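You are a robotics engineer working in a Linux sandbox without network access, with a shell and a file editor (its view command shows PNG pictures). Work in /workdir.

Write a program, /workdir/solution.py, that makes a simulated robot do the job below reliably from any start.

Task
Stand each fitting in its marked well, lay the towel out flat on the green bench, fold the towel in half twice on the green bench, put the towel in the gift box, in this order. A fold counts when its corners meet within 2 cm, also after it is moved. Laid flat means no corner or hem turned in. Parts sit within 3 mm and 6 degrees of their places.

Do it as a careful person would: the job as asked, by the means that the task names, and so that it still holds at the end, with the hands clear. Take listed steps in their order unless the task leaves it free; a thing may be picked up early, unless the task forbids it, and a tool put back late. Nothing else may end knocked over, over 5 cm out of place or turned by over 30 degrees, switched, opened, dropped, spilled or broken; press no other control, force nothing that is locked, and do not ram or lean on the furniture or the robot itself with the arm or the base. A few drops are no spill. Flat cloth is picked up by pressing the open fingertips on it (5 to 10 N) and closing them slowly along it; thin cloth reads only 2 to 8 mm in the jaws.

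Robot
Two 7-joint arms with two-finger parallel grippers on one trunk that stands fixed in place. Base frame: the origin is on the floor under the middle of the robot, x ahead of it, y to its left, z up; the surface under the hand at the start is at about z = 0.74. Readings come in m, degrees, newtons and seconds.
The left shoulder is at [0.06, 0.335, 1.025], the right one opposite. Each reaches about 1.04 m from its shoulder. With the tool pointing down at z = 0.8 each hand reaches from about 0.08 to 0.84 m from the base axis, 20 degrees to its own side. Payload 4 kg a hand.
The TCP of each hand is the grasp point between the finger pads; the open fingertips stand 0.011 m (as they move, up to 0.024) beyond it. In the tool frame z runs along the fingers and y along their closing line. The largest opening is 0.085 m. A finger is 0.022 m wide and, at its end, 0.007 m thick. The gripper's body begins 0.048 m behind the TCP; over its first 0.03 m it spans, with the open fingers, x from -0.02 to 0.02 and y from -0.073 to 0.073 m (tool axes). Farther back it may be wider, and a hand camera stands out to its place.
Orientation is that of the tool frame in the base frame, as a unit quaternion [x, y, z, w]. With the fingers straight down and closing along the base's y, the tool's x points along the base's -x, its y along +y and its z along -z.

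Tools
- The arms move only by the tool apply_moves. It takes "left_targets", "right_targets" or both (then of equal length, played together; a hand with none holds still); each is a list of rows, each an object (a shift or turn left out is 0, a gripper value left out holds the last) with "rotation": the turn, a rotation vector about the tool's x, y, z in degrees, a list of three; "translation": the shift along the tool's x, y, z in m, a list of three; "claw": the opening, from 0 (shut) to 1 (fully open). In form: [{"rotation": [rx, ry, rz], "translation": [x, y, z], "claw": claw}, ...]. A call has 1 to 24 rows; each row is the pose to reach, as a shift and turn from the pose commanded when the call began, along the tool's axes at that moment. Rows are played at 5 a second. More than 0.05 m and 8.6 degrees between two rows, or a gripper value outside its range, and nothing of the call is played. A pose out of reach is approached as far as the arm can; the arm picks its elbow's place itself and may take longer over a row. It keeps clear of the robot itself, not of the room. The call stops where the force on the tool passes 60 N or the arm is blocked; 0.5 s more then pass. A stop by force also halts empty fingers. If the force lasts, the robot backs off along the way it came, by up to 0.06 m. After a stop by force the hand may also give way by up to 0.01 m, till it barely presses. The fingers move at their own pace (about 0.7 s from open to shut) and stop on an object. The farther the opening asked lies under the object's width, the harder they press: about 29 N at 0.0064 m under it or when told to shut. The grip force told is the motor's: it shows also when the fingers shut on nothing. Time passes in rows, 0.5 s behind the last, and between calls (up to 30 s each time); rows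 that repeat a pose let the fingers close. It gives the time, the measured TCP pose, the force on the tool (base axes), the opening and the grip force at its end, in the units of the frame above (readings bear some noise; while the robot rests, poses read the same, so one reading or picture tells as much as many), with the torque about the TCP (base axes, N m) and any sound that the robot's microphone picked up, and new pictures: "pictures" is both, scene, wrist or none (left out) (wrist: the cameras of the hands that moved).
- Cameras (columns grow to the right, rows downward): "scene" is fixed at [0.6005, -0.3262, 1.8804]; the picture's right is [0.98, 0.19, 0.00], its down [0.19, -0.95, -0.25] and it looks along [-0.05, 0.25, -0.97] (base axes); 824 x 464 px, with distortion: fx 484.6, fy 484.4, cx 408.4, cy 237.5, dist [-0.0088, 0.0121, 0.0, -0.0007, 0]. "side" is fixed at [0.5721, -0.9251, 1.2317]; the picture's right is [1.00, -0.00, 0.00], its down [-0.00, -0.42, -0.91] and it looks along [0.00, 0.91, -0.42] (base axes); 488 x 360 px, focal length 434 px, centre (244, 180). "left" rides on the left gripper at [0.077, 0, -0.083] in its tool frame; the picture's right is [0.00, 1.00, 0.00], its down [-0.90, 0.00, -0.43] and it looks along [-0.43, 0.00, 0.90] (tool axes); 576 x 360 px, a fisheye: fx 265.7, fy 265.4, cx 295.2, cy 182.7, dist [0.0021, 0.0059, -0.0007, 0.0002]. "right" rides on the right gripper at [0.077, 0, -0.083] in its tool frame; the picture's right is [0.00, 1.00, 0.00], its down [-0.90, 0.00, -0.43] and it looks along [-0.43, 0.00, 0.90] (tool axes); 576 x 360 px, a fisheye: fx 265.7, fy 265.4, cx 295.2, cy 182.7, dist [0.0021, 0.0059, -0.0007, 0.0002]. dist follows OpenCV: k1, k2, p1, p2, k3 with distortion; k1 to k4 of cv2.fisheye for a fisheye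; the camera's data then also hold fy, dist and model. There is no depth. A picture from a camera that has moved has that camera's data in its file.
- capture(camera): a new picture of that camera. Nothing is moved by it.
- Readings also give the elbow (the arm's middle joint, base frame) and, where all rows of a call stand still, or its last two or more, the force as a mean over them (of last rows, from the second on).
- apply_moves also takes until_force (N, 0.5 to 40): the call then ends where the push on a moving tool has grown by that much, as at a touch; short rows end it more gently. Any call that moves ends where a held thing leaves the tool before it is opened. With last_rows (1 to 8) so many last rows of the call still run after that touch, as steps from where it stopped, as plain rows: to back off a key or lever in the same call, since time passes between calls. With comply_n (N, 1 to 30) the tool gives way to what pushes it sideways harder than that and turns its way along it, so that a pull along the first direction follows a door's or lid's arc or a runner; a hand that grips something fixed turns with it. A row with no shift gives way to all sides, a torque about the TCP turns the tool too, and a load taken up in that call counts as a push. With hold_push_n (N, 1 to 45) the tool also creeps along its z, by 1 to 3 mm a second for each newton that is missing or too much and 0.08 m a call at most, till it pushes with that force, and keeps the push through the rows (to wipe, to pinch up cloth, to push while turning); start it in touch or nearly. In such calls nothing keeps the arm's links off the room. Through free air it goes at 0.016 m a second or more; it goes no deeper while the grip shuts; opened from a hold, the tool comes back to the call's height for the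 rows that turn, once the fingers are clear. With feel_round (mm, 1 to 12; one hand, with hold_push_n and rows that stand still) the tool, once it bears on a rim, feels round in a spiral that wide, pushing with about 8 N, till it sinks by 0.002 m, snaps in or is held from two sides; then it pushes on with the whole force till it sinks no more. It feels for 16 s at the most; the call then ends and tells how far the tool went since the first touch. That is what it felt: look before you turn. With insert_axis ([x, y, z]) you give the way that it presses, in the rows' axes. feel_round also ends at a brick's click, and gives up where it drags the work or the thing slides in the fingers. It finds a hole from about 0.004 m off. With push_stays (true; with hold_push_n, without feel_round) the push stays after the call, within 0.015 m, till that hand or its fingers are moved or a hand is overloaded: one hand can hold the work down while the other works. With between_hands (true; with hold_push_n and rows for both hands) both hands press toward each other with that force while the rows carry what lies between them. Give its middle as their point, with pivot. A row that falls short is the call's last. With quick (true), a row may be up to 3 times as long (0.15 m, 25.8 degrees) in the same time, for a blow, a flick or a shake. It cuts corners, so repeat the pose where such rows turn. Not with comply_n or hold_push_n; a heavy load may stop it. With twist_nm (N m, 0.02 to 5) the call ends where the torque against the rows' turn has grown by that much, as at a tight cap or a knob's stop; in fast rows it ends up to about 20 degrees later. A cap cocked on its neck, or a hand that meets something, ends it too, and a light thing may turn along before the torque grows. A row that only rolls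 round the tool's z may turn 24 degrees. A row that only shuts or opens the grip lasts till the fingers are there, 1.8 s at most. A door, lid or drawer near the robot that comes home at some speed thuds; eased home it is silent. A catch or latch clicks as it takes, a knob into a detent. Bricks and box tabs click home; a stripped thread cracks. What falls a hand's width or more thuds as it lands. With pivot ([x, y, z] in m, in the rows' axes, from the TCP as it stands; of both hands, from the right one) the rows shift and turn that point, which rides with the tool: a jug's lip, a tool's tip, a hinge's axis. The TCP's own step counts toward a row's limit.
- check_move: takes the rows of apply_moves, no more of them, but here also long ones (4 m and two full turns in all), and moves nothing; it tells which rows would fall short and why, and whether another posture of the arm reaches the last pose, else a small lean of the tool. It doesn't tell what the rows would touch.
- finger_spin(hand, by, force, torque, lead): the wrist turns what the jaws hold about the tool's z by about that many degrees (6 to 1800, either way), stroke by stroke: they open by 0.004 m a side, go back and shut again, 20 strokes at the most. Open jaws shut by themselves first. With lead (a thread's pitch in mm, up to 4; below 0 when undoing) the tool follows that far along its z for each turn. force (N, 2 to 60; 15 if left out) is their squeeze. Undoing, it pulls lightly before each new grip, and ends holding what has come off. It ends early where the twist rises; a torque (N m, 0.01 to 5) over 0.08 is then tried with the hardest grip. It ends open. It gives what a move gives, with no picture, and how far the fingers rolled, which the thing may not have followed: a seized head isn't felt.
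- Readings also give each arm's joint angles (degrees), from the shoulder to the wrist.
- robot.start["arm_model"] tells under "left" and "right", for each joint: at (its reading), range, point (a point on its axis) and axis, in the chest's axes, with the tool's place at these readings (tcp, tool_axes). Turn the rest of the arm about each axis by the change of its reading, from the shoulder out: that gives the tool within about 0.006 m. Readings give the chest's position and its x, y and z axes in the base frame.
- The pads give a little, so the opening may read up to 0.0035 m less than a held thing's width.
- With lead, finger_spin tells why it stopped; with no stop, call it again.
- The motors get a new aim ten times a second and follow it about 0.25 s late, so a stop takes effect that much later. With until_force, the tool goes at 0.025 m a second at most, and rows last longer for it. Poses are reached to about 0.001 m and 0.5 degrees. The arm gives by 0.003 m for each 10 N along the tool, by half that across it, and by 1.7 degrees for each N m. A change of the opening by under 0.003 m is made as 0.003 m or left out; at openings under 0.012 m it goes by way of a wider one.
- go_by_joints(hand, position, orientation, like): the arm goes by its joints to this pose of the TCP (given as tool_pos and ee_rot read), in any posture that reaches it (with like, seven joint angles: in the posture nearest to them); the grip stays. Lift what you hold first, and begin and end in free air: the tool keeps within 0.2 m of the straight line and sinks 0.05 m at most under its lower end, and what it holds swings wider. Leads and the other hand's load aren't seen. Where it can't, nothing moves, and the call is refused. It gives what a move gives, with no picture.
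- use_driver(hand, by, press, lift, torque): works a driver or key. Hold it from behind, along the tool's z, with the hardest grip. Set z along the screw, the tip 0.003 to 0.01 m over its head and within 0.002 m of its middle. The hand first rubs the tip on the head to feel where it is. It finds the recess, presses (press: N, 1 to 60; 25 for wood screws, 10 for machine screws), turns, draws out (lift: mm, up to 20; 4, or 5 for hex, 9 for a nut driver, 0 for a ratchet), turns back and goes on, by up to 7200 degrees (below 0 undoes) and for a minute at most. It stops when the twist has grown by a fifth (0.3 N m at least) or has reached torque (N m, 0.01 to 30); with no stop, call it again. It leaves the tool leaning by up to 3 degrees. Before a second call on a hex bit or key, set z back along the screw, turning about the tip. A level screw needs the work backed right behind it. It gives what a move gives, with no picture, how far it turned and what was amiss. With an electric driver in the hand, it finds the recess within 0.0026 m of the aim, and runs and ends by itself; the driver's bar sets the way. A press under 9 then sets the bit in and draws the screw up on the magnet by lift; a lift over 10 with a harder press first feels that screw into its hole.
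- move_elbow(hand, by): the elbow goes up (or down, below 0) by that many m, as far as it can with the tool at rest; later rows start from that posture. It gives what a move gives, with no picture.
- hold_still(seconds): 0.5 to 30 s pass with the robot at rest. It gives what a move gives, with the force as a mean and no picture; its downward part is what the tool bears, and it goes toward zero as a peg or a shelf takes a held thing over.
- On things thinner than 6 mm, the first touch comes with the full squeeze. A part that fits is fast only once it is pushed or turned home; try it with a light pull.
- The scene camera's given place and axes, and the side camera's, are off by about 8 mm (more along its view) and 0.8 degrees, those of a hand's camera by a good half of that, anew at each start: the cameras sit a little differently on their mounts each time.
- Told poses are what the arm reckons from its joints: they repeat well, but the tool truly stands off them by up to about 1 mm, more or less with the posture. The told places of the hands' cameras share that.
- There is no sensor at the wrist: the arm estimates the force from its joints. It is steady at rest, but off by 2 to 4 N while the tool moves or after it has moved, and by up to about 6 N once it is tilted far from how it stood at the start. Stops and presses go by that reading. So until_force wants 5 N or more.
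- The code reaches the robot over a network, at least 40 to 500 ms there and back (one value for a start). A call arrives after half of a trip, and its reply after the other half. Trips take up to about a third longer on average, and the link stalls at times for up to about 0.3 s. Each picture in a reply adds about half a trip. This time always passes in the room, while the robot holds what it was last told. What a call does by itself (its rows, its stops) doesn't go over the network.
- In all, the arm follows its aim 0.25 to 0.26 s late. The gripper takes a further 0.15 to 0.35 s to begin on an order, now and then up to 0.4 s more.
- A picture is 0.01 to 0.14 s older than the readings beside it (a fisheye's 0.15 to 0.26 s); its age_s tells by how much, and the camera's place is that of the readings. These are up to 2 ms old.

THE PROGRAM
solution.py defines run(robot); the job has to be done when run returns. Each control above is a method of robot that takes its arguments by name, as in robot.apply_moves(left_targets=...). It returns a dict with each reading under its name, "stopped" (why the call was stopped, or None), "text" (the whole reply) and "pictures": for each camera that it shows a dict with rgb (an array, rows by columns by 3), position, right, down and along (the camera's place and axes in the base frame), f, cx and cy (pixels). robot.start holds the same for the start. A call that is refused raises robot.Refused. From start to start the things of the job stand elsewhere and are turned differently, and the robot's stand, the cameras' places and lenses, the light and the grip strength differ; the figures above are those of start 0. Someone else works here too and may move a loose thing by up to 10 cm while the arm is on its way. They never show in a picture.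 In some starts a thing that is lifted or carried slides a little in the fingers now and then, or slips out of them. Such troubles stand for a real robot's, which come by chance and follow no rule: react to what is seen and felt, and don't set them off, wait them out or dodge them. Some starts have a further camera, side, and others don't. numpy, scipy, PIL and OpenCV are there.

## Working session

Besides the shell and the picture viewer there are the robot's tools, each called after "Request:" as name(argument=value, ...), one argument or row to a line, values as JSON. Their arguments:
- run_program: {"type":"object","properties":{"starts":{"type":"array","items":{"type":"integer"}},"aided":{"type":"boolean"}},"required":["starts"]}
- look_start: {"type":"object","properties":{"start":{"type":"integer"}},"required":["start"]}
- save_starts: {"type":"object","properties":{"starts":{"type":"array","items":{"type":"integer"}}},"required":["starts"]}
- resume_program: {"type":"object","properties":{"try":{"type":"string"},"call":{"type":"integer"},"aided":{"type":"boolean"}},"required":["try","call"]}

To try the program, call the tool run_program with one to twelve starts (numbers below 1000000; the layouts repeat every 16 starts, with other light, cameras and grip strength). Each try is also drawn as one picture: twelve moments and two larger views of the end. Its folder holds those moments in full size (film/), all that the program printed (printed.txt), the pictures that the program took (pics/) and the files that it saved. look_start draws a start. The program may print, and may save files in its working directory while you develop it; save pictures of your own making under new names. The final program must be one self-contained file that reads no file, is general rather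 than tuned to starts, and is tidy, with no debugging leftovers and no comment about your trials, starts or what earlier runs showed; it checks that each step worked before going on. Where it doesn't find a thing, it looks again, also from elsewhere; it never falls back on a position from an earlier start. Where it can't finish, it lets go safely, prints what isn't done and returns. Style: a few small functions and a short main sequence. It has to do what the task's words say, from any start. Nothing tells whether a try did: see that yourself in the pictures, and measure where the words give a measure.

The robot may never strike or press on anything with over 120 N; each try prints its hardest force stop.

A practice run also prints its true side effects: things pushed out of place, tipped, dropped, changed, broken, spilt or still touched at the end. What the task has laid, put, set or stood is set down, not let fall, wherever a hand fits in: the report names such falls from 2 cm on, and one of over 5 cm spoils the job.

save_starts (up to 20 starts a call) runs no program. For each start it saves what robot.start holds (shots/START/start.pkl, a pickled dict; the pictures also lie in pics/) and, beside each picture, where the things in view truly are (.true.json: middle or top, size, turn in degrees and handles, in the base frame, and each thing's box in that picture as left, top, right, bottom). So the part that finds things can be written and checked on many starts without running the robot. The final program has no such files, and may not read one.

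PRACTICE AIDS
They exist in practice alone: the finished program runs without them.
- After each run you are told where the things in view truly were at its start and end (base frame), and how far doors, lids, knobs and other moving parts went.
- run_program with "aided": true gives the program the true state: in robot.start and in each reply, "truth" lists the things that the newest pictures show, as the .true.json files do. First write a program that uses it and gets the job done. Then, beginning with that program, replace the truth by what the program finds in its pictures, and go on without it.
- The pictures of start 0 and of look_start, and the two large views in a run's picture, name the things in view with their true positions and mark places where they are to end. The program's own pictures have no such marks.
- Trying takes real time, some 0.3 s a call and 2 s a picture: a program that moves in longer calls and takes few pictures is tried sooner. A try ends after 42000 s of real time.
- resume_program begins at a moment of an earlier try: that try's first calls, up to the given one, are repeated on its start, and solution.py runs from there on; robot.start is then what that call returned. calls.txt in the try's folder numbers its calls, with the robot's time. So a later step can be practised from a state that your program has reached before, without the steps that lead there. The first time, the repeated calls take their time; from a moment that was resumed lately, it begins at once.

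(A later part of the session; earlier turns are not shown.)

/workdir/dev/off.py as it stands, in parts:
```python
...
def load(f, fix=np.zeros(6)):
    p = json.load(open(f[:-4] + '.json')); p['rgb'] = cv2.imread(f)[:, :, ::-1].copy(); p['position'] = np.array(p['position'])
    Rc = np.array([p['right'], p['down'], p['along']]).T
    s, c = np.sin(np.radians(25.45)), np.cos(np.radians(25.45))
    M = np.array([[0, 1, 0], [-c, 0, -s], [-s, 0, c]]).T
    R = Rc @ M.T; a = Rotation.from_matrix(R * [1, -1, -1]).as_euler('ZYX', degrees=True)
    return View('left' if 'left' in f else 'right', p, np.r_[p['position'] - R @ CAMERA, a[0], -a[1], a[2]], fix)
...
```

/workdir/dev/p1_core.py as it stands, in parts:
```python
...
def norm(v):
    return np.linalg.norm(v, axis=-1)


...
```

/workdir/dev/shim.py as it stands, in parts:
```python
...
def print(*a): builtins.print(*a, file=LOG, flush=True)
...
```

```bash
cd /workdir; for s in 53 56 57 58 59; do echo == $s; grep -v "^      T" runs/021_start$s/log.txt | grep -B14 "didn't get into" | cut -c1-170 | head -32; done
```

```text
== 53
27 76s(4) look<pick_fitting R 0.5564 -0.1222 0.8076 h23 t35 r0 w85.1 F-0,-1,-1  PIC
28 79s(7) grip_head<pick_fitting R 0.5606 -0.1193 0.8121 h23 t35 r0 w42.3 F0,-3,-2  
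29 81s(7) grip_head<pick_fitting R 0.5617 -0.1195 0.7817 h23 t35 r0 w42.3 F-1,-1,-1  
30 82s(4) grip_head<pick_fitting R 0.5618 -0.1192 0.7822 h23 t35 r-0 w42.3 F-2,-1,-1  
31 85s(8) grip_head<pick_fitting R 0.5618 -0.1193 0.7822 h23 t35 r-0 w16.0 F-2,-1,-1  
32 86s(7) pick_fitting<stand_fitting R 0.5616 -0.1191 0.8288 h23 t35 r-0 w16.0 F-1,-0,-1  
33 91s(18) stand_fitting<stand_fittings R 0.2691 -0.3861 0.8263 h98 t35 r-0 w0.0 F1,-4,-1 !19 (right hand): the held thing left the tool; the commanded 
34 93s(5) let_go<stand_fitting R 0.2689 -0.3861 0.8264 h98 t35 r-0 w19.9 F1,-3,0  
35 94s(4) lift<let_go R 0.2687 -0.3862 0.8863 h98 t35 r-0 w19.9 F0,-2,-2  
36 98s(10) travel<look_at R 0.2961 -0.2187 0.9928 h26 t25 r0 w85.1 F-1,-2,-2  
37 108s(25) go_by_joints<set_posture R 0.2958 -0.2189 0.9918 h26 t25 r-0 w85.1 F-1,0,-1  
38 109s(6) look<look_at R 0.2958 -0.2189 0.9917 h26 t25 r-0 w85.1 F-1,1,-1  PIC
score 0.70
BOX [ 0.3447 -0.1938 -0.0896] [ 0.3457 -0.1948 -0.0896]
MISHAP the plug didn't get into its well
== 56
28 70s(5) grip_head<pick_fitting R 0.6407 0.0269 0.7824 h31 t35 r0 w41.6 F0,-0,1  
29 70s(2) grip_head<pick_fitting R 0.6406 0.0270 0.7824 h31 t35 r0 w41.6 F0,-1,1  
30 72s(7) grip_head<pick_fitting R 0.6412 0.0274 0.7820 h32 t35 r-0 w16.1 F1,-1,1  
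31 74s(5) pick_fitting<stand_fitting R 0.6402 0.0262 0.8276 h31 t35 r0 w16.1 F-1,-2,1  
32 79s(19) stand_fitting<stand_fittings R 0.2920 -0.3852 0.8282 h96 t35 r-0 w0.0 F1,0,-0 !24 (right hand): the held thing left the tool; the commanded 
33 81s(5) let_go<stand_fitting R 0.2919 -0.3852 0.8283 h96 t35 r-0 w20.0 F1,-0,-1  
34 82s(3) lift<let_go R 0.2915 -0.3855 0.8881 h96 t35 r-0 w20.0 F2,0,0  
35 84s(4) travel<look_at R 0.2916 -0.3853 0.8879 h96 t35 r-0 w85.3 F2,0,0  
36 88s(12) go_by_joints<set_posture R 0.2912 -0.3854 0.8882 h96 t35 r0 w85.3 F0,2,0  
37 90s(8) go_by_joints<set_posture R 0.2942 -0.3020 0.9398 h61 t30 r0 w85.3 F-1,-1,2  
38 97s(19) go_by_joints<set_posture R 0.2966 -0.2192 0.9921 h26 t25 r0 w85.3 F1,-1,0  
39 98s(4) look<look_at R 0.2965 -0.2193 0.9920 h26 t25 r0 w85.3 F1,-1,0  PIC
score 0.71
BOX [ 0.3451 -0.1958 -0.0848] [ 0.3461 -0.1948 -0.0848]
MISHAP the plug didn't get into its well
== 57
55 118s(6) stand_fitting<stand_fittings R 0.4085 -0.2406 0.8318 h45 t15 r-0 w13.7 F-0,-2,-1  
56 119s(4) seat_fitting<stand_fitting R 0.4083 -0.2419 0.8022 h45 t15 r0 w13.7 F0,-2,-0  
57 120s(3) seat_fitting<stand_fitting R 0.4085 -0.2419 0.8014 h45 t15 r-0 w13.7 F0,-1,-0  
58 122s(7) seat_fitting<stand_fitting R 0.4091 -0.2419 0.7941 h45 t15 r0 w13.7 F-1,-2,1 !6 (right hand): the force on the tool changed by as much as  
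59 123s(4) lift<stand_fitting R 0.4085 -0.2419 0.8317 h45 t15 r-0 w13.7 F-0,-0,0  
60 128s(20) stand_fitting<stand_fittings R 0.6708 -0.2500 0.7975 h8 t15 r0 w13.7 F-0,-1,1  
61 130s(6) stand_fitting<stand_fittings R 0.6709 -0.2499 0.7951 h8 t15 r0 w13.7 F-0,-2,1 !5 (right hand): the force on the tool changed by as much as  
62 131s(5) let_go<stand_fitting R 0.6708 -0.2503 0.7950 h8 t15 r-0 w22.8 F0,-2,0  
63 132s(3) lift<let_go R 0.6702 -0.2504 0.8550 h8 t15 r0 w22.8 F-0,-1,-0  
64 134s(6) travel<look_at R 0.3937 -0.1687 0.9917 h26 t25 r-1 w85.2 F-0,-1,0  
65 137s(6) go_by_joints<set_posture R 0.3947 -0.1694 0.9918 h26 t25 r-0 w85.2 F-0,0,0  
66 138s(5) look<look_at R 0.3947 -0.1694 0.9917 h26 t25 r-0 w85.2 F-0,0,0  PIC
score 0.65
BOX [ 0.4435 -0.1455 -0.0256] [ 0.4445 -0.1445 -0.0256]
MISHAP the strainer didn't get into its well
== 58
102 207s(6) travel<pick_fitting R 0.7120 -0.2171 0.8129 h10 t25 r0 w85.2 F2,-2,0  
103 208s(3) look<pick_fitting R 0.7118 -0.2172 0.8133 h10 t25 r0 w85.2 F2,-1,0  PIC
104 210s(5) grip_head<pick_fitting R 0.7407 -0.2163 0.8174 h10 t25 r-0 w42.4 F2,-2,-1  
105 212s(6) grip_head<pick_fitting R 0.7405 -0.2162 0.7871 h10 t25 r0 w42.4 F2,-1,1  
106 213s(3) grip_head<pick_fitting R 0.7415 -0.2168 0.7870 h10 t25 r0 w42.4 F2,-0,1  
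107 215s(6) grip_head<pick_fitting R 0.7416 -0.2165 0.7879 h10 t25 r0 w21.6 F2,-1,1  
108 217s(5) pick_fitting<stand_fitting R 0.7401 -0.2167 0.8325 h10 t25 r-0 w21.6 F2,-1,-1  
109 219s(6) stand_fitting<stand_fittings R 0.6519 -0.2593 0.8347 h12 t25 r0 w0.0 F2,-1,1 !5 (right hand): the held thing left the tool; the commanded  
110 220s(4) let_go<stand_fitting R 0.6516 -0.2597 0.8352 h12 t25 r-0 w20.0 F1,-1,0  
111 221s(4) lift<let_go R 0.6511 -0.2596 0.8949 h12 t25 r-0 w20.0 F2,-1,-0  
112 224s(8) travel<look_at R 0.3984 -0.1235 0.9914 h32 t25 r-0 w84.8 F1,-1,1  
113 225s(5) look<look_at R 0.3989 -0.1240 0.9912 h32 t25 r0 w84.8 F1,-1,1  PIC
score 0.56
BOX [ 0.4448 -0.0958  0.1042] [ 0.4458 -0.0948  0.1042]
MISHAP the hook didn't get into its well
== 59
37 96s(6) look<pick_fitting R 0.4906 0.0211 0.8128 h39 t25 r0 w85.2 F-0,-1,0  PIC
38 98s(5) grip_head<pick_fitting R 0.5108 0.0388 0.8133 h40 t25 r-0 w42.0 F-2,-2,-0  
39 99s(5) grip_head<pick_fitting R 0.5105 0.0386 0.7831 h40 t25 r-0 w42.0 F0,1,1  
40 100s(2) grip_head<pick_fitting R 0.5103 0.0380 0.7837 h40 t25 r-0 w42.0 F0,0,2  
41 102s(6) grip_head<pick_fitting R 0.5102 0.0381 0.7837 h40 t25 r0 w15.6 F1,-1,0  
42 104s(7) pick_fitting<stand_fitting R 0.5112 0.0385 0.8298 h40 t25 r-0 w15.6 F-1,-0,-0  
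43 108s(20) stand_fitting<stand_fittings R 0.4263 -0.3329 0.8282 h100 t25 r-0 w0.0 F0,1,1 !23 (right hand): the held thing left the tool; the commanded 
44 110s(4) let_go<stand_fitting R 0.4263 -0.3327 0.8280 h100 t25 r-0 w19.9 F0,1,2  
45 111s(3) lift<let_go R 0.4260 -0.3328 0.8886 h100 t25 r-0 w19.9 F-1,0,0  
46 114s(8) travel<look_at R 0.3473 -0.1724 0.9920 h29 t25 r0 w85.2 F-1,-2,2  
47 119s(15) go_by_joints<set_posture R 0.3469 -0.1725 0.9921 h30 t25 r0 w85.2 F-0,-1,1  
48 120s(4) look<look_at R 0.3469 -0.1725 0.9923 h30 t25 r0 w85.2 F-1,-1,1  PIC
score 0.70
BOX [ 0.3944 -0.1439 -0.074 ] [ 0.3954 -0.1449 -0.074 ]
MISHAP the plug didn't get into its well
--
well [-0.2602 -0.7106]
66 158s(5) stand_fitting<stand_fittings R 0.3034 -0.2438 0.8307 h112 t15 r-0 w15.1 F1,-1,1  
67 159s(4) seat_fitting<stand_fitting R 0.3035 -0.2433 0.8013 h111 t15 r0 w15.1 F-1,0,1  
68 160s(3) seat_fitting<stand_fitting R 0.3045 -0.2438 0.8002 h111 t15 r0 w15.1 F-0,-0,1  
69 162s(6) seat_fitting<stand_fitting R 0.3036 -0.2436 0.7930 h112 t15 r-0 w15.1 F1,-0,2 !6 (right hand): the force on the tool changed by as much as  
70 163s(4) lift<stand_fitting R 0.3037 -0.2438 0.8311 h112 t15 r-0 w15.1 F-0,0,0  
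71 168s(18) stand_fitting<stand_fittings R 0.4741 -0.3273 0.7951 h2 t15 r-0 w15.1 F-1,2,2  
72 170s(7) stand_fitting<stand_fittings R 0.4735 -0.3266 0.7891 h2 t15 r-0 w15.1 F-0,-0,2 !5 (right hand): the force on the tool changed by as much as  
73 171s(3) let_go<stand_fitting R 0.4741 -0.3271 0.7893 h2 t15 r-0 w24.0 F-1,-0,1  
74 172s(3) lift<let_go R 0.4740 -0.3266 0.8497 h2 t15 r0 w24.0 F1,0,-1  
75 174s(5) travel<look_at R 0.3470 -0.1728 0.9920 h30 t25 r0 w85.2 F0,0,1  
76 175s(3) look<look_at R 0.3474 -0.1730 0.9921 h29 t25 r0 w85.2 F1,0,1  PIC
score 0.69
BOX [ 0.3944 -0.1439 -0.074 ] [ 0.3954 -0.1449 -0.074 ]
MISHAP the plug didn't get into its well
--
```

```bash
cd /workdir; grep "^bench" runs/021_start51/log.txt; python3 - <<'EOF'
import pickle,cv2,numpy as np
d='runs/021_start51'; log=dict(pickle.load(open(d+'/log.pkl','rb')))
for n in (22,24,34,42,59,70):
    print(n,[(t['name'],t.get('centre') or t.get('top'),t['yaw']) for t in log[n]['truth'] if 'box' in t['name']])
for n in (60,61,62,63): print(n,log[n]['stopped'],log[n]['left_joint angles'])
ims=[cv2.imread(d+'/v/%03d_%s.png'%(n,c)) for n,c in ((22,'right'),(34,'right'),(42,'right'),(59,'left'))]
cv2.imwrite('/tmp/o.png',cv2.resize(np.vstack([np.hstack(ims[:2]),np.hstack(ims[2:])]),None,fx=1.5,fy=1.5))
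EOF
sed -n 58,66p runs/021_start51/calls.txt | cut -c1-300
```

```text
bench [ 0.178 -0.408  0.798  0.544] box [ 0.3463 -0.1455 -0.312 ] fix {'left': array([-0.0033, -0.0003,  0.0143, -0.0011, -0.0023, -0.0018]), 'right': array([ 0.0015, -0.0001,  0.0092, -0.0119, -0.0008,  0.0008])}
22 [('gift box', [0.345, -0.108, 0.744], -90.0), ('gift box', [0.345, -0.145, 0.757], -90.0)]
24 [('gift box', [0.345, -0.108, 0.744], -90.0), ('gift box', [0.345, -0.145, 0.757], -90.0)]
34 [('gift box', [0.271, -0.135, 0.744], -102.0), ('gift box', [0.264, -0.171, 0.757], -102.0)]
42 [('gift box', [0.271, -0.136, 0.744], -102.0), ('gift box', [0.264, -0.172, 0.757], -102.0)]
59 [('gift box', [0.271, -0.136, 0.744], -102.0), ('gift box', [0.264, -0.172, 0.757], -102.0)]
70 [('gift box', [0.371, -0.156, 0.744], -107.0), ('gift box', [0.36, -0.192, 0.757], -107.0)]
60 None [78.5, 44.9, -2.3, 95.4, 32.7, 5.4, -34.2]
61 None [90.8, 39.8, 7.8, 108.6, 26.9, -3.6, -33.0]
62 None [71.9, 42.4, 13.2, 115.8, 33.5, -15.4, -36.2]
63 None [64.9, 44.4, 8.6, 109.4, 36.0, -10.7, -37.2]
58 139.2 s apply_moves
59 140.0 s apply_moves
60 140.9 s apply_moves
61 143.9 s apply_moves
62 146.9 s apply_moves
63 152.3 s apply_moves
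64 157.8 s apply_moves
65 162.4 s apply_moves
66 163.7 s apply_moves
```

View /tmp/o.png

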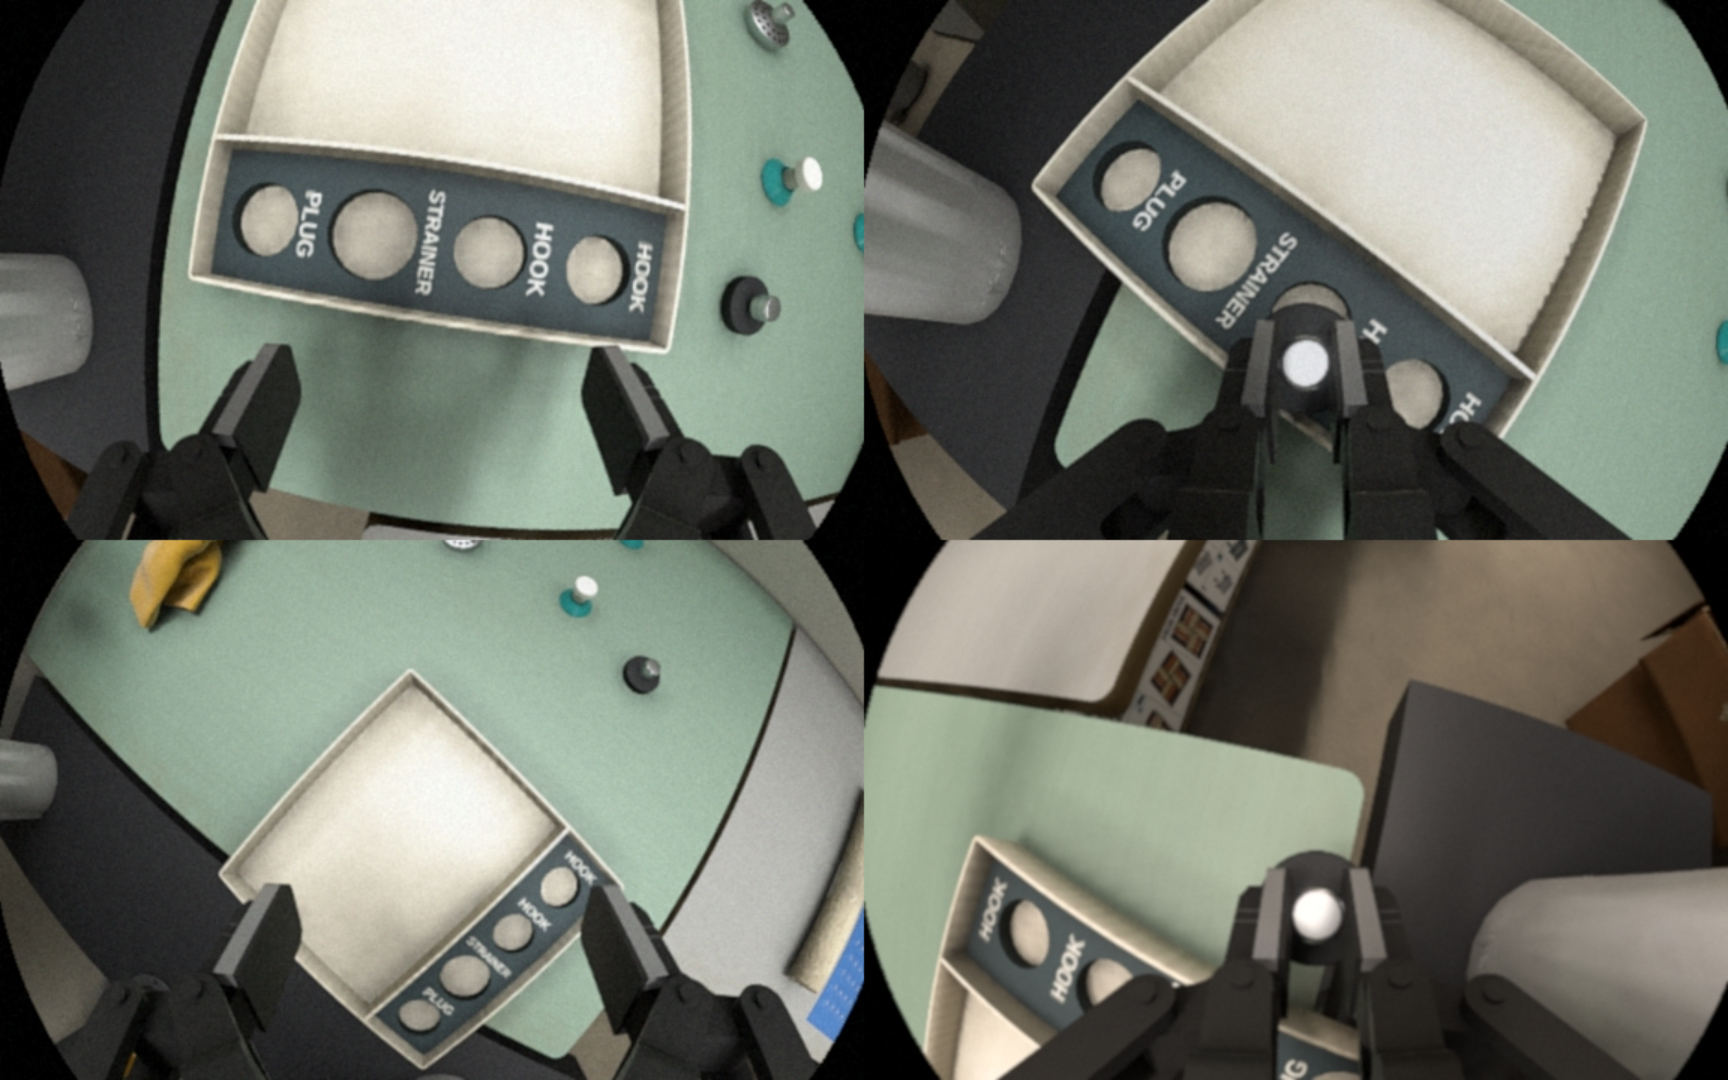

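```bash
cd /workdir; sed -i 's/<.975/<.995/' /tmp/c1.py; python3 /tmp/c1.py runs/021_start{52,53,54,56,57,58,59,60,62}; grep -h "EDGE\|^CORNER\|^TIP\|OUTLINE" runs/021_start54/log.txt | cut -c1-230 | tail -42
```

```text
TIP [ 0.6475 -0.0423] [-0.6777  0.7353] [  0.6285  -0.0217   0.763  -47.3322   0.       0.    ]
OUTLINE area 0.561 c [0.6058 0.2037] ang -28 size [0.2237 0.3152] [([0.655, -0.02], 86, 1), ([0.61, 0.455], 86, 1), ([0.514, 0.29], 122, 0), ([0.44, 0.151], 92, 1)]
EDGE? [0.6103 0.4549] [0.44   0.1512] 92 True hem 0.93 False
EDGE? [0.44   0.1512] [0.6103 0.4549] 86 True hem 0.93 False
CORNER left [0.6103 0.4549] [-0.6146 -0.7888] [ 0.744  -0.6682] [  0.6159   0.4174   0.7599 -37.9235 -30.       0.    ]
CORNER right [0.44   0.1512] [0.6378 0.7702] [ 0.7478 -0.6639] [  0.471    0.1572   0.7627 -39.6247 -10.       0.    ]
EDGE False 0.2703915686460736 0.29539156864607363
OUTLINE area 0.917 c [0.4928 0.1816] ang 1 size [0.2715 0.3735] [([0.359, -0.021], 86, 1), ([0.596, -0.014], 86, 1), ([0.352, 0.359], 97, 1)]
EDGE? [ 0.3585 -0.021 ] [0.3519 0.3592] 97 True hem 1.00 True
EDGE? [0.3519 0.3592] [ 0.3585 -0.021 ] 86 True hem 1.00 True
CORNER left [0.3519 0.3592] [ 0.0329 -0.9995] [0.988  0.1546] [0.3685 0.3366 0.763  1.8879 0.     0.    ]
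CORNER right [ 0.3585 -0.021 ] [-0.  1.] [0.9977 0.0681] [0.3745 0.0051 0.763  0.0013 0.     0.    ]
EDGE False 0.30175351817070795 0.318
OUTLINE area 0.965 c [0.4884 0.1777] ang 2 size [0.272  0.3876] [([0.359, -0.025], 90, 0), ([0.618, -0.014], 94, 1), ([0.624, 0.312], 125, 0), ([0.344, 0.361], 94, 1)]
EDGE? [ 0.6185 -0.0141] [0.6244 0.3117] 125 False hem 0.99 False
EDGE? [0.3442 0.3609] [ 0.3594 -0.0246] 90 False hem 1.00 True
CORNER left [0.6244 0.3117] [-0.0695 -0.9976] [-0.772   0.6356] [ 0.6103  0.297   0.763  -3.9833  0.      0.    ]
CORNER right [ 0.6185 -0.0141] [0.065  0.9979] [-1.     0.002] [ 0.6041  0.0109  0.763  -3.7265  0.      0.    ]
EDGE True 0.25658690569190634 0.28158690569190636
OUTLINE area 0.857 c [0.546 0.165] ang 0 size [0.2699 0.34  ] [([0.414, -0.003], 93, 1), ([0.685, -0.01], 84, 1), ([0.677, 0.317], 107, 0), ([0.413, 0.336], 86, 0)]
EDGE? [ 0.4137 -0.0031] [0.4135 0.3361] 86 False hem 1.00 False
EDGE? [ 0.6851 -0.0096] [0.6767 0.3167] 107 False hem 0.99 True
CORNER left [0.4135 0.3361] [ 0.0611 -0.9981] [ 1.     -0.0021] [0.431  0.3111 0.763  3.5035 0.     0.    ]
CORNER right [ 0.4137 -0.0031] [-0.0341  0.9994] [ 0.9999 -0.0103] [0.4288 0.0218 0.763  1.9535 0.     0.    ]
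EDGE False 0.2597953954558973 0.2847953954558973
OUTLINE area 0.830 c [0.488  0.1533] ang 0 size [0.271  0.3324] [([0.359, -0.014], 94, 0), ([0.618, -0.014], 93, 1), ([0.622, 0.292], 96, 1), ([0.334, 0.325], 57, 0)]
EDGE? [ 0.6183 -0.0142] [0.6222 0.2915] 96 True hem 1.00 False
EDGE? [0.6222 0.2915] [ 0.6183 -0.0142] 93 True hem 1.00 False
CORNER left [0.6222 0.2915] [ 0.013  -0.9999] [-0.9956  0.0941] [0.6066 0.268  0.763  0.7423 0.     0.    ]
CORNER right [ 0.6183 -0.0142] [0.0629 0.998 ] [-1.      0.0038] [ 0.6039  0.0108  0.763  -3.6076  0.      0.    ]
EDGE True 0.22686059351504664 0.25186059351504664
OUTLINE area 0.839 c [0.5461 0.1753] ang -1 size [0.2724 0.3303] [([0.414, 0.012], 92, 1), ([0.685, 0.007], 85, 1), ([0.689, 0.328], 94, 1), ([0.412, 0.344], 88, 1)]
EDGE? [0.4135 0.012 ] [0.4123 0.3442] 88 True hem 1.00 False
EDGE? [0.6854 0.007 ] [0.6891 0.3276] 94 True hem 1.00 True
EDGE? [0.6891 0.3276] [0.6854 0.007 ] 85 True hem 1.00 True
EDGE? [0.4123 0.3442] [0.4135 0.012 ] 92 True hem 1.00 False
CORNER left [0.4123 0.3442] [-0.0171 -0.9999] [ 0.9983 -0.0588] [ 0.4278  0.3183  0.763  -0.9786  0.      0.    ]
CORNER right [0.4135 0.012 ] [-0.0385  0.9993] [1.     0.0047] [0.4286 0.0371 0.763  2.2071 0.     0.    ]
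EDGE False 0.2521753165881382 0.2771753165881382
OUTLINE area 0.830 c [0.4895 0.1613] ang -2 size [0.2734 0.3236] [([0.355, 0.006], 102, 1), ([0.617, -0.007], 92, 1), ([0.627, 0.307], 102, 1), ([0.348, 0.335], 68, 0)]
TIP [0.3546 0.0059] [0.7087 0.7055] [ 0.3745  0.0257  0.763  44.8721  0.      0.    ]
OUTLINE area 0.592 c [0.5398 0.1655] ang -2 size [0.1859 0.3553] [([0.401, 0.06], 90, 1), ([0.644, -0.056], 49, 0), ([0.66, 0.358], 105, 1), ([0.607, 0.394], 94, 1), ([0.464, 0.286], 94, 1)]
```

View /tmp/o.png

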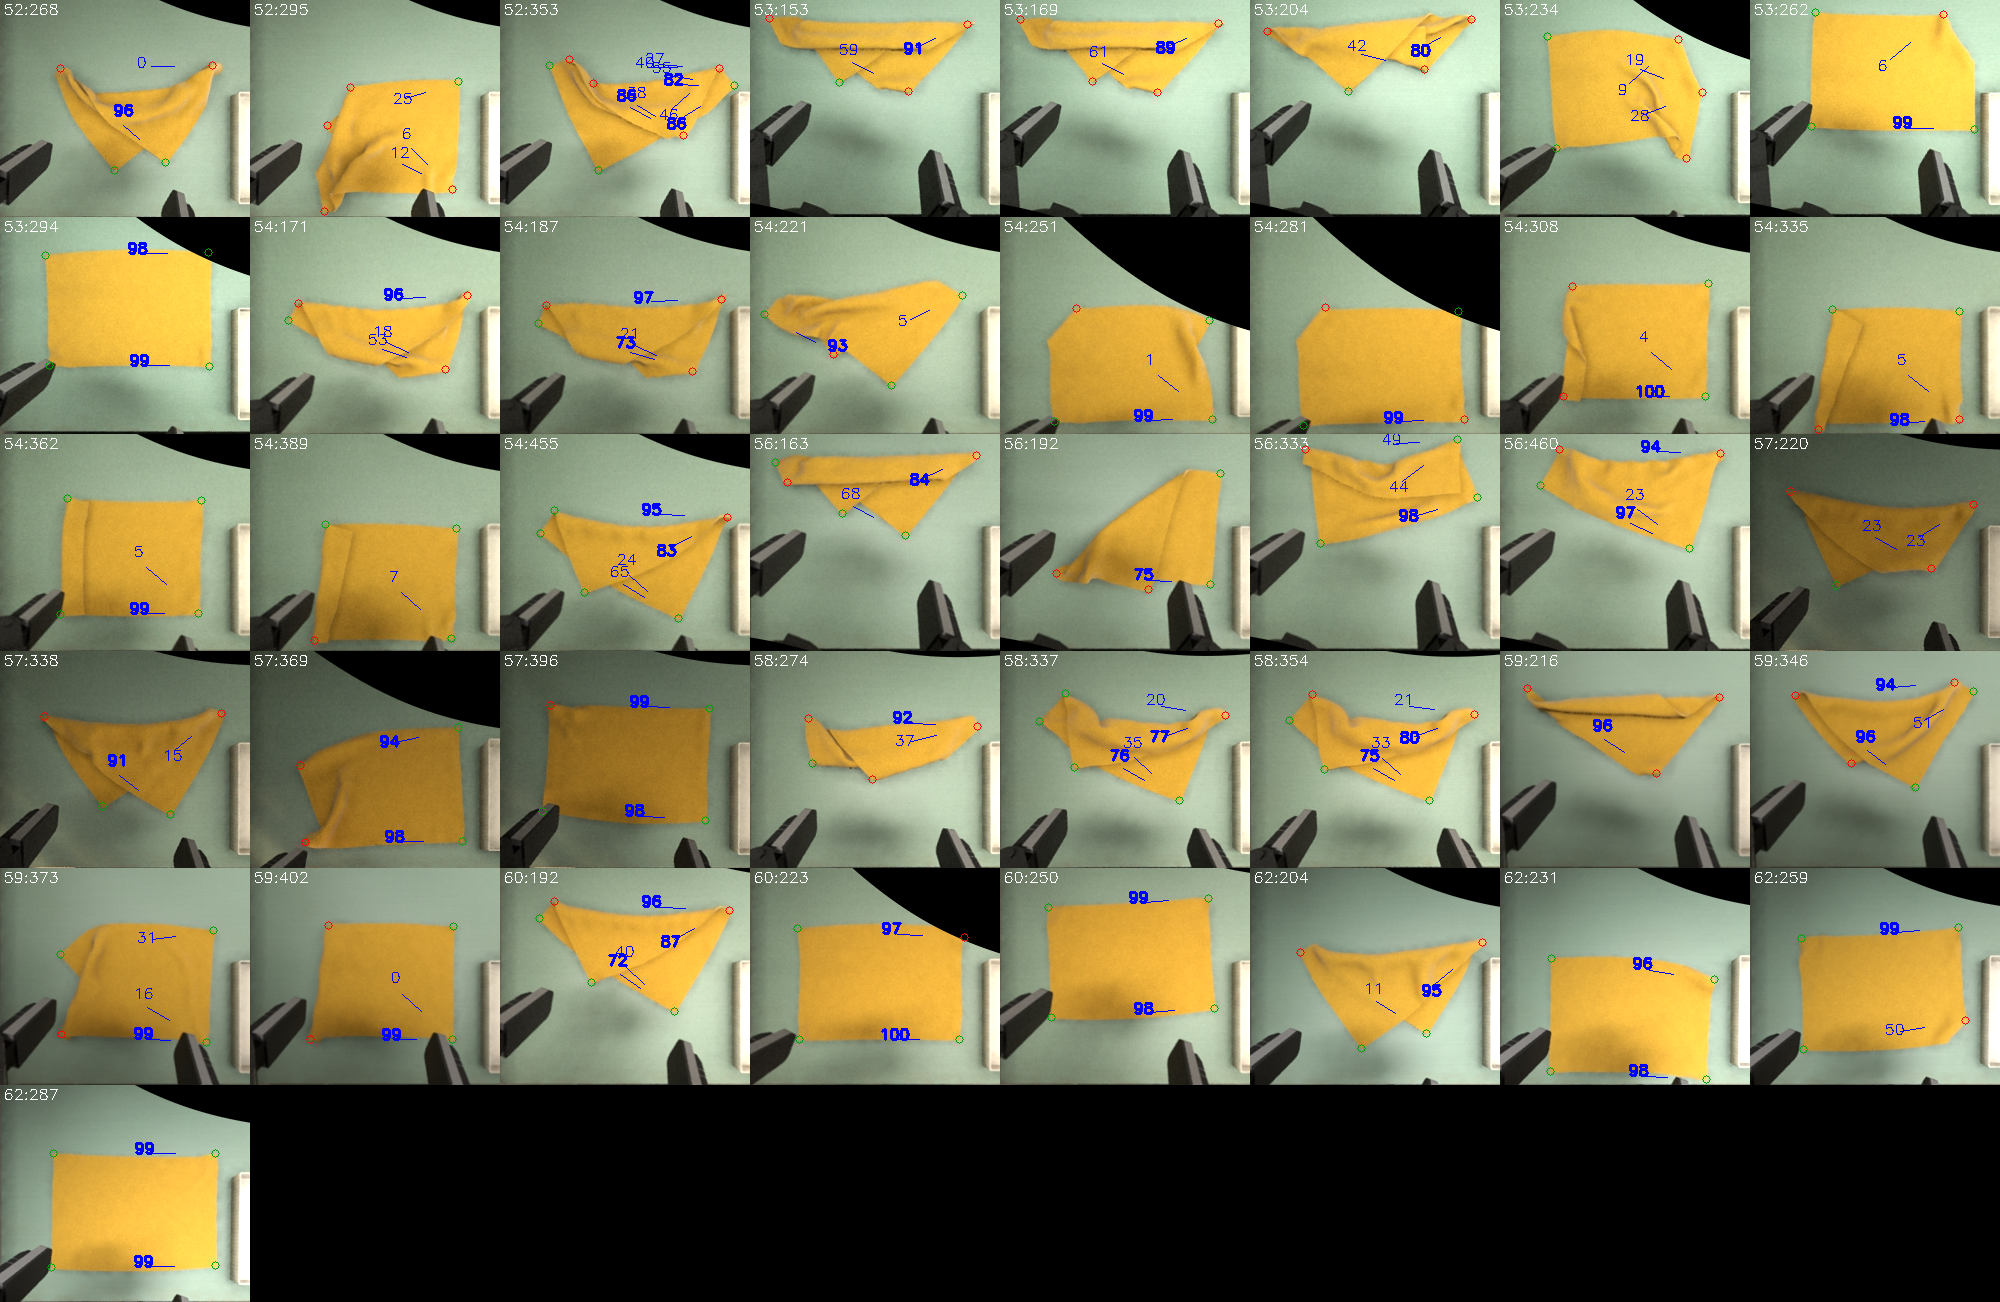

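```bash
cd /workdir; awk '$1>=251 && $1<=281 || /^      T/' runs/021_start54/log.txt | awk '/^25[1-9] /{f=1} f{print} /^281 /{exit}' | cut -c1-170; python3 - <<'EOF'
import cv2,glob,numpy as np
d='runs/021_start54'
fs=[f for f in sorted(glob.glob(d+'/v/2[5-8]*.png')) if 'scene' in f or 'side' in f]; print(fs)
ims=[cv2.resize(cv2.imread(f),(824,464)) for f in fs][:4]
cv2.imwrite('/tmp/o.png',np.vstack([np.hstack(ims[:2]),np.hstack(ims[2:4])]) if len(ims)==4 else np.hstack(ims))
EOF
```

```text
251 463s(3) look<look_at L 0.3429 0.3615 0.9817 h5 t25 r-0 w85.2 F-1,0,-2  PIC
252 466s(4) travel<pinch L 0.3682 0.3372 0.8725 h2 t0 r0 w33.9 F-1,1,0  
253 467s(3) pinch<pinch_corner L 0.3688 0.3360 0.7984 h2 t-0 r-0 w33.9 F-2,1,-2  
254 470s(9) pinch<pinch_corner L 0.3685 0.3367 0.7671 h2 t-0 r-0 w33.9 F-2,-0,0 !9 (left hand): the force on the tool changed by as much as w 
      T [[.352 .362 .742] [.558 .306 .743] [.597 -.016 .743] [.358 -.023 .745]] 0.93 0.77
255 473s(24) pinch<pinch_corner L 0.3698 0.3230 0.7672 h2 t0 r0 w3.6 F-1,4,8  
      T [[.352 .333 .741] [.555 .307 .743] [.598 -.016 .743] [.357 -.023 .745]] 0.91 0.77
256 474s(7) pinch<pinch_corner L 0.3689 0.3222 0.7722 h2 t-0 r0 w3.6 F-1,0,-2  
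      T [[.35 .33 .742] [.554 .307 .743] [.598 -.015 .743] [.357 -.023 .745]] 0.91 0.77
257 476s(25) travel<pinch R 0.3743 0.0059 0.8728 h0 t-0 r0 w33.9 F-0,1,1  
258 478s(12) pinch<pinch_corner R 0.3744 0.0044 0.7984 h0 t0 r-0 w33.9 F-1,0,0  
259 480s(22) pinch<pinch_corner R 0.3747 0.0057 0.7672 h0 t0 r-0 w33.9 F-0,0,3 !9 (right hand): the force on the tool changed by as much as  
      T [[.35 .33 .742] [.554 .307 .743] [.598 -.015 .743] [.359 -.022 .744]] 0.9 0.77
260 483s(27) pinch<pinch_corner R 0.3761 0.0204 0.7702 h-0 t-0 r0 w3.9 F-1,-2,7  
      T [[.35 .33 .742] [.554 .307 .743] [.598 -.017 .743] [.366 .005 .743]] 0.87 0.772
261 484s(8) pinch<pinch_corner R 0.3743 0.0204 0.7751 h0 t-0 r-0 w3.9 F-1,0,1  
      T [[.35 .33 .742] [.554 .307 .743] [.598 -.017 .743] [.365 .005 .743]] 0.87 0.771
262 491s(51) carry<lay L 0.7262 0.3320 1.0613 h1 t20 r-0 w3.6 F-1,-2,-2 R 0.7245 0.0100 1.0589 h-1 t26 r14 w3.9 F-1,3,1  
      T [[.719 .339 1.026] [.718 .358 .856] [.747 .0 .822] [.733 .006 1.02]] 0.23 1.056
263 492s(5) carry<lay L 0.7257 0.3321 1.0613 h1 t20 r-0 w3.6 F-1,-2,-2 R 0.7245 0.0099 1.0590 h-1 t26 r14 w3.9 F-1,3,1  
      T [[.719 .339 1.026] [.719 .36 .856] [.744 .001 .822] [.733 .006 1.02]] 0.23 1.056
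264 0s(2) snap<lay  PIC
      T [[.719 .339 1.026] [.718 .357 .856] [.746 .0 .822] [.733 .006 1.02]] 0.23 1.056
265 0s(2) snap<lay  PIC
      T [[.719 .339 1.026] [.716 .355 .856] [.747 .001 .822] [.733 .006 1.02]] 0.23 1.056
266 497s(46) carry<lay L 0.3764 0.3343 0.7747 h1 t-10 r0 w3.6 F-0,-3,0 R 0.3727 0.0173 0.7750 h-1 t0 r1 w3.9 F-0,2,0  
      T [[.352 .342 .748] [.571 .312 .743] [.618 -.018 .743] [.363 .002 .743]] 0.91 0.766
267 0s(2) snap<lay  PIC
268 0s(3) snap<lay  PIC
269 499s(13) unpinch<spread_by_edge L 0.3765 0.3340 0.7702 h1 t-10 r0 w3.6 F-0,-2,1 !4 (left hand): the force on the tool changed by as much as w 
      T [[.352 .341 .744] [.571 .312 .743] [.618 -.018 .743] [.364 .003 .743]] 0.91 0.766
270 502s(29) unpinch<spread_by_edge L 0.3743 0.3536 0.7666 h1 t-10 r-0 w40.8 F-1,-3,4  
      T [[.353 .371 .743] [.57 .312 .743] [.618 -.018 .743] [.363 .003 .743]] 0.94 0.765
271 503s(15) lift<unpinch L 0.3740 0.3542 0.8242 h1 t-10 r-0 w40.5 F-1,1,-1  
      T [[.344 .362 .743] [.57 .312 .743] [.618 -.018 .743] [.363 .002 .743]] 0.94 0.764
272 504s(15) unpinch<spread_by_edge R 0.3728 0.0178 0.7711 h-0 t0 r1 w3.9 F-0,-1,2 !3 (right hand): the force on the tool changed by as much as  
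273 507s(29) unpinch<spread_by_edge R 0.3724 -0.0014 0.7661 h-0 t0 r1 w39.9 F0,1,4  
      T [[.343 .362 .743] [.57 .312 .743] [.62 -.018 .743] [.363 -.033 .741]] 0.97 0.761
274 508s(8) lift<unpinch R 0.3725 -0.0024 0.8242 h-0 t0 r1 w39.9 F-1,0,0  
      T [[.343 .362 .743] [.57 .312 .743] [.62 -.018 .743] [.357 -.028 .745]] 0.97 0.762
275 512s(10) travel<park R 0.4160 -0.3583 1.0735 h0 t10 r-0 w85.2 F-1,-0,0  
276 514s(7) travel<look_at L 0.4502 0.1939 1.0522 h-20 t25 r0 w85.2 F-0,1,-2  
277 515s(4) look<look_at L 0.4502 0.1947 1.0524 h-20 t25 r0 w85.2 F-0,1,-2  PIC
278 516s(3) travel<look_at L 0.3761 0.1768 1.0574 h-27 t15 r0 w85.2 F-1,1,-0  
279 517s(4) look<look_at L 0.3765 0.1767 1.0570 h-26 t15 r-0 w85.2 F-1,1,-0  PIC
280 519s(6) travel<look_at L 0.3459 0.3635 0.9824 h5 t25 r0 w85.2 F-0,0,-1  
281 520s(4) look<look_at L 0.3461 0.3634 0.9823 h5 t25 r0 w85.2 F-1,0,-1  PIC
['runs/021_start54/v/264_scene.png', 'runs/021_start54/v/265_side.png', 'runs/021_start54/v/267_scene.png', 'runs/021_start54/v/268_side.png']
```

View /tmp/o.png

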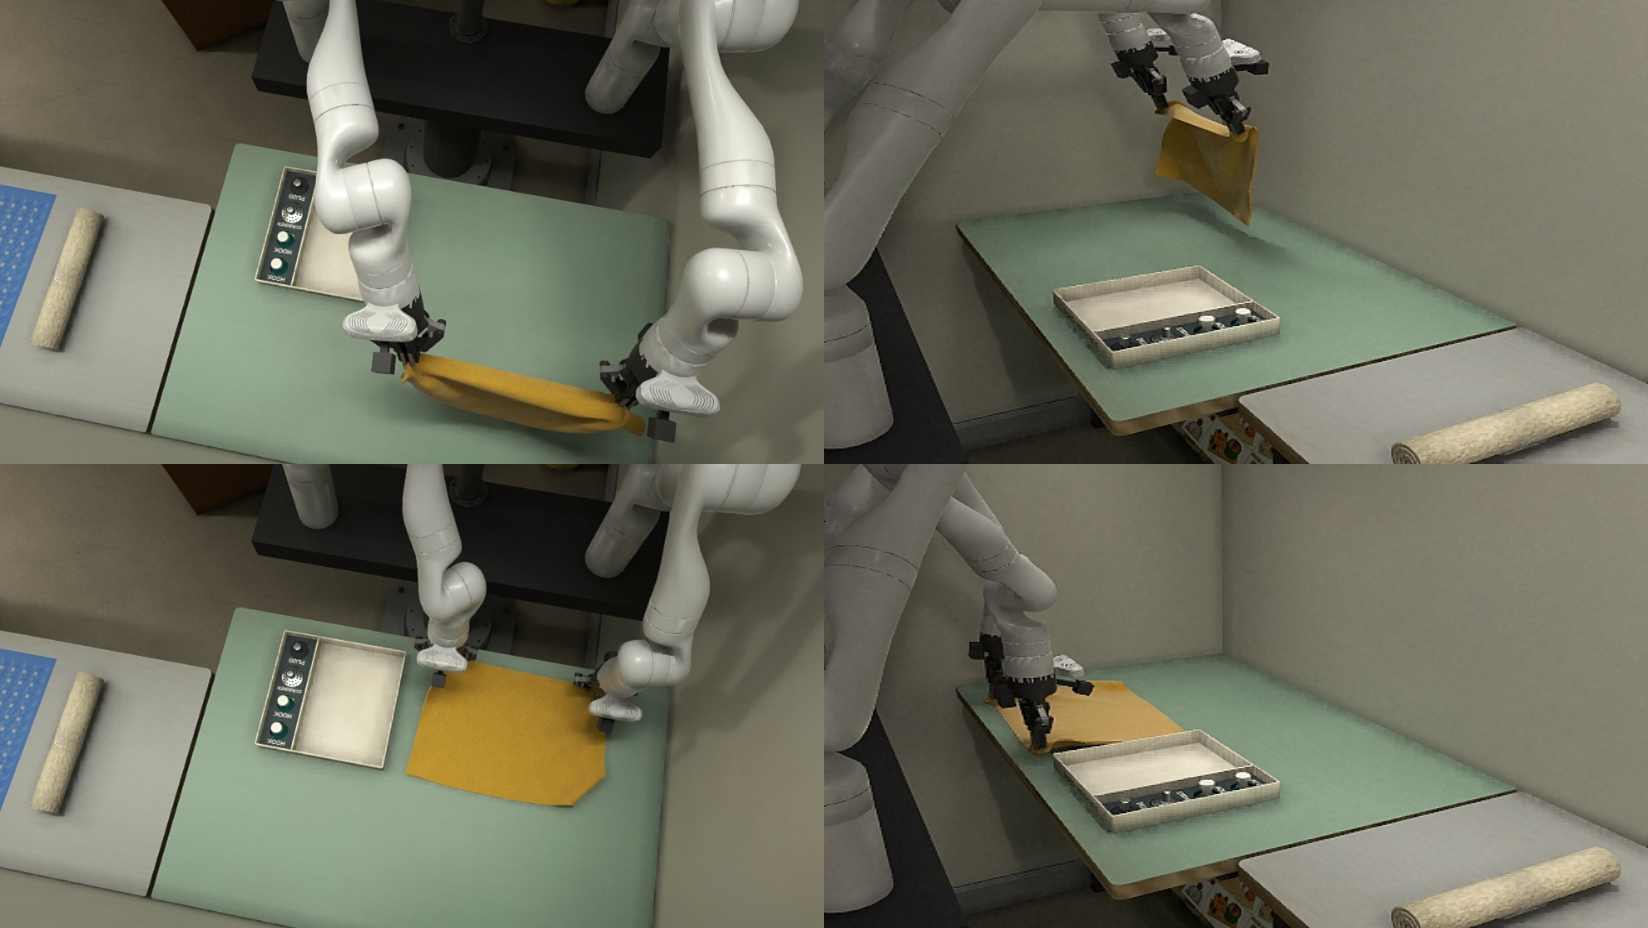

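```bash
cd /workdir; cat > /tmp/g1.py <<'EOF'
import sys,re,numpy as np
def T(l): return np.array([float(x) for x in re.findall(r'-?\d*\.\d+|-?\d+\.',l.split(']]')[0])]).reshape(4,3)
for d in sys.argv[1:]:
    last=None; st={}
    for l in open(d+'/log.txt'):
        if l.startswith('      T'): last=T(l)
        if l.startswith('STATE'): st[l.split()[1]]=last
        if l.startswith('LAID'): st['laid']=last
        if l.startswith('MARK'): st[l.split()[1]]=last
        if l.startswith('RESULT'): st['end']=last
    if 'fold1' not in st: continue
    f=st['flat']; near=np.argsort(f[:,0])[:2]; far=np.argsort(f[:,0])[2:]
    two,three=near[np.argsort(f[near,1])]; b,t=far[np.argsort(f[far,1])]
    print(d, 'flat len near %.0f far %.0f wid r %.0f l %.0f'%tuple(1e3*np.linalg.norm(f[i,:2]-f[j,:2]) for i,j in ((two,three),(b,t),(two,b),(three,t))), 'skew %.0f %.0f'%((f[two,1]-f[b,1])*1e3,(f[three,1]-f[t,1])*1e3))
    g=st['fold1']
    print('    f1 over r %3.0f l %3.0f  out r %3.0f l %3.0f'%((g[two,0]-g[b,0])*1e3,(g[three,0]-g[t,0])*1e3,-(g[two,1]-g[b,1])*1e3,(g[three,1]-g[t,1])*1e3),' z',((g[[b,two,three,t],2]-.74)*1e3).round(), 'moved',((g-f)[[b,t],:2]*1e3).round().tolist())
    for k in st:
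        if k in ('fit','flat','fold1'): continue
        c=st[k][[b,two,three,t]]*1e3; lat,ln=(c[:,0],-c[:,1]) if k=='fold2' else (-c[:,1],-c[:,0])
        D=np.linalg.norm(c[:,None,:2]-c[:,:2],axis=-1).max()
        print('    %-6s lat %s  len %s  z %s max %2.0f'%(k,' '.join('%3.0f'%v for v in lat[1:]-lat[0]),' '.join('%3.0f'%v for v in ln[1:]-ln[0]),' '.join('%2.0f'%v for v in c[:,2]-c[:,2].min()),D))
EOF
python3 /tmp/g1.py runs/021_*
```

```text
runs/021_start52 flat len near 387 far 394 wid r 271 l 273 skew -6 -13
    f1 over r -15 l   4  out r   6 l  -9  z [15. 13. 12.  4.] moved [[3.0, 1.0], [-4.0, 0.0]]
    fold2  lat -18  -6  -8  len   4   8  -1  z  0  1  8 13 max 18
    laid   lat -21  -5  -2  len  13  15  10  z  0  2  6 11 max 25
    end    lat -21  -7  -2  len  12  12   7  z  0  0  6 10 max 24
    deep   lat -22  -7  -2  len  12  12   8  z  0  0  6 10 max 25
runs/021_start53 flat len near 390 far 396 wid r 273 l 268 skew -1 -7
    f1 over r  -6 l  10  out r  11 l -18  z [ 3. 12. 15.  3.] moved [[3.0, -2.0], [0.0, -6.0]]
    fold2  lat  -5  -2 -13  len  10  -6  -9  z  0  8 14 20 max 21
    laid   lat -11   0  -6  len  15  -4  -5  z  0  4 12 20 max 22
    end    lat -12  -2  -3  len   9  -4  -8  z  0  4 16 22 max 19
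    deep   lat -10  -3  -5  len   5   4  -3  z  0  3 38 43 max 11
runs/021_start55 flat len near 398 far 390 wid r 273 l 271 skew -5 3
    f1 over r  -8 l   6  out r   7 l -15  z [12. 14. 14.  3.] moved [[4.0, -2.0], [-3.0, 0.0]]
    fold2  lat  -7  -9 -12  len   6   0  -9  z  0  0  6 15 max 16
    laid   lat  -8  -4   0  len  21  16   9  z  2  0  9 23 max 22
    end    lat  -8  -4   0  len  20  16   8  z  2  0  9 23 max 22
    deep   lat  -8  -4   0  len  21  16   8  z  2  0  9 23 max 22
runs/021_start57 flat len near 390 far 395 wid r 267 l 276 skew 13 9
    f1 over r  -6 l   4  out r   9 l -13  z [ 3. 10.  8.  3.] moved [[6.0, -1.0], [-4.0, 1.0]]
    fold2  lat  -6  -4  -4  len   8   2  -8  z  0  6 19 25 max 16
    laid   lat  -9  -2   3  len  17  16   2  z  0  3 10 26 max 19
    end    lat -10  -3   3  len  16  15   1  z  0  3 10 26 max 20
    deep   lat  -8  -1   3  len  10  10   0  z  0  2 10 30 max 15
runs/021_start60 flat len near 398 far 389 wid r 266 l 268 skew -14 -5
    f1 over r -10 l   6  out r  -2 l -10  z [ 3. 19.  9.  4.] moved [[2.0, 0.0], [-1.0, 2.0]]
    fold2  lat  -9  -3  -6  len  -1 -15 -21  z  0 11 14 20 max 22
    laid   lat -21   5   5  len  -3 -12 -19  z  0  5 13 24 max 31
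    end    lat -19   7   6  len  -2 -11 -17  z  0  4 15 26 max 29
    deep   lat -19   6   4  len   0  -3  -8  z  0  4 22 33 max 25
runs/021_start61 flat len near 391 far 396 wid r 271 l 266 skew 9 4
    f1 over r -10 l   1  out r  11 l -13  z [ 7. 15. 13.  3.] moved [[1.0, -1.0], [1.0, -1.0]]
    fold2  lat -10  -6  -6  len   9  -7 -14  z  0  4  9 21 max 23
    laid   lat -11  -3   0  len  16   5  -4  z  0  3 11 24 max 23
    end    lat -11  -4  -1  len   8   4  -6  z  0  2 18 27 max 17
    deep   lat -10  -4  -2  len   5   4  -8  z  0  1 24 51 max 15
runs/021_start62 flat len near 398 far 389 wid r 271 l 277 skew -3 6
    f1 over r  -6 l   5  out r   5 l -11  z [ 4. 19. 15.  5.] moved [[4.0, 1.0], [-4.0, 0.0]]
    fold2  lat  -4  -4  -7  len   5   2  -7  z  0  7 13 20 max 12
    laid   lat   2   5   1  len   3   0  -6  z  0  7 12 21 max  9
    end    lat   1   4   0  len   3   0  -6  z  0  7 12 21 max  9
    deep   lat   1   4   0  len   3   0  -6  z  0  7 12 21 max  9
```

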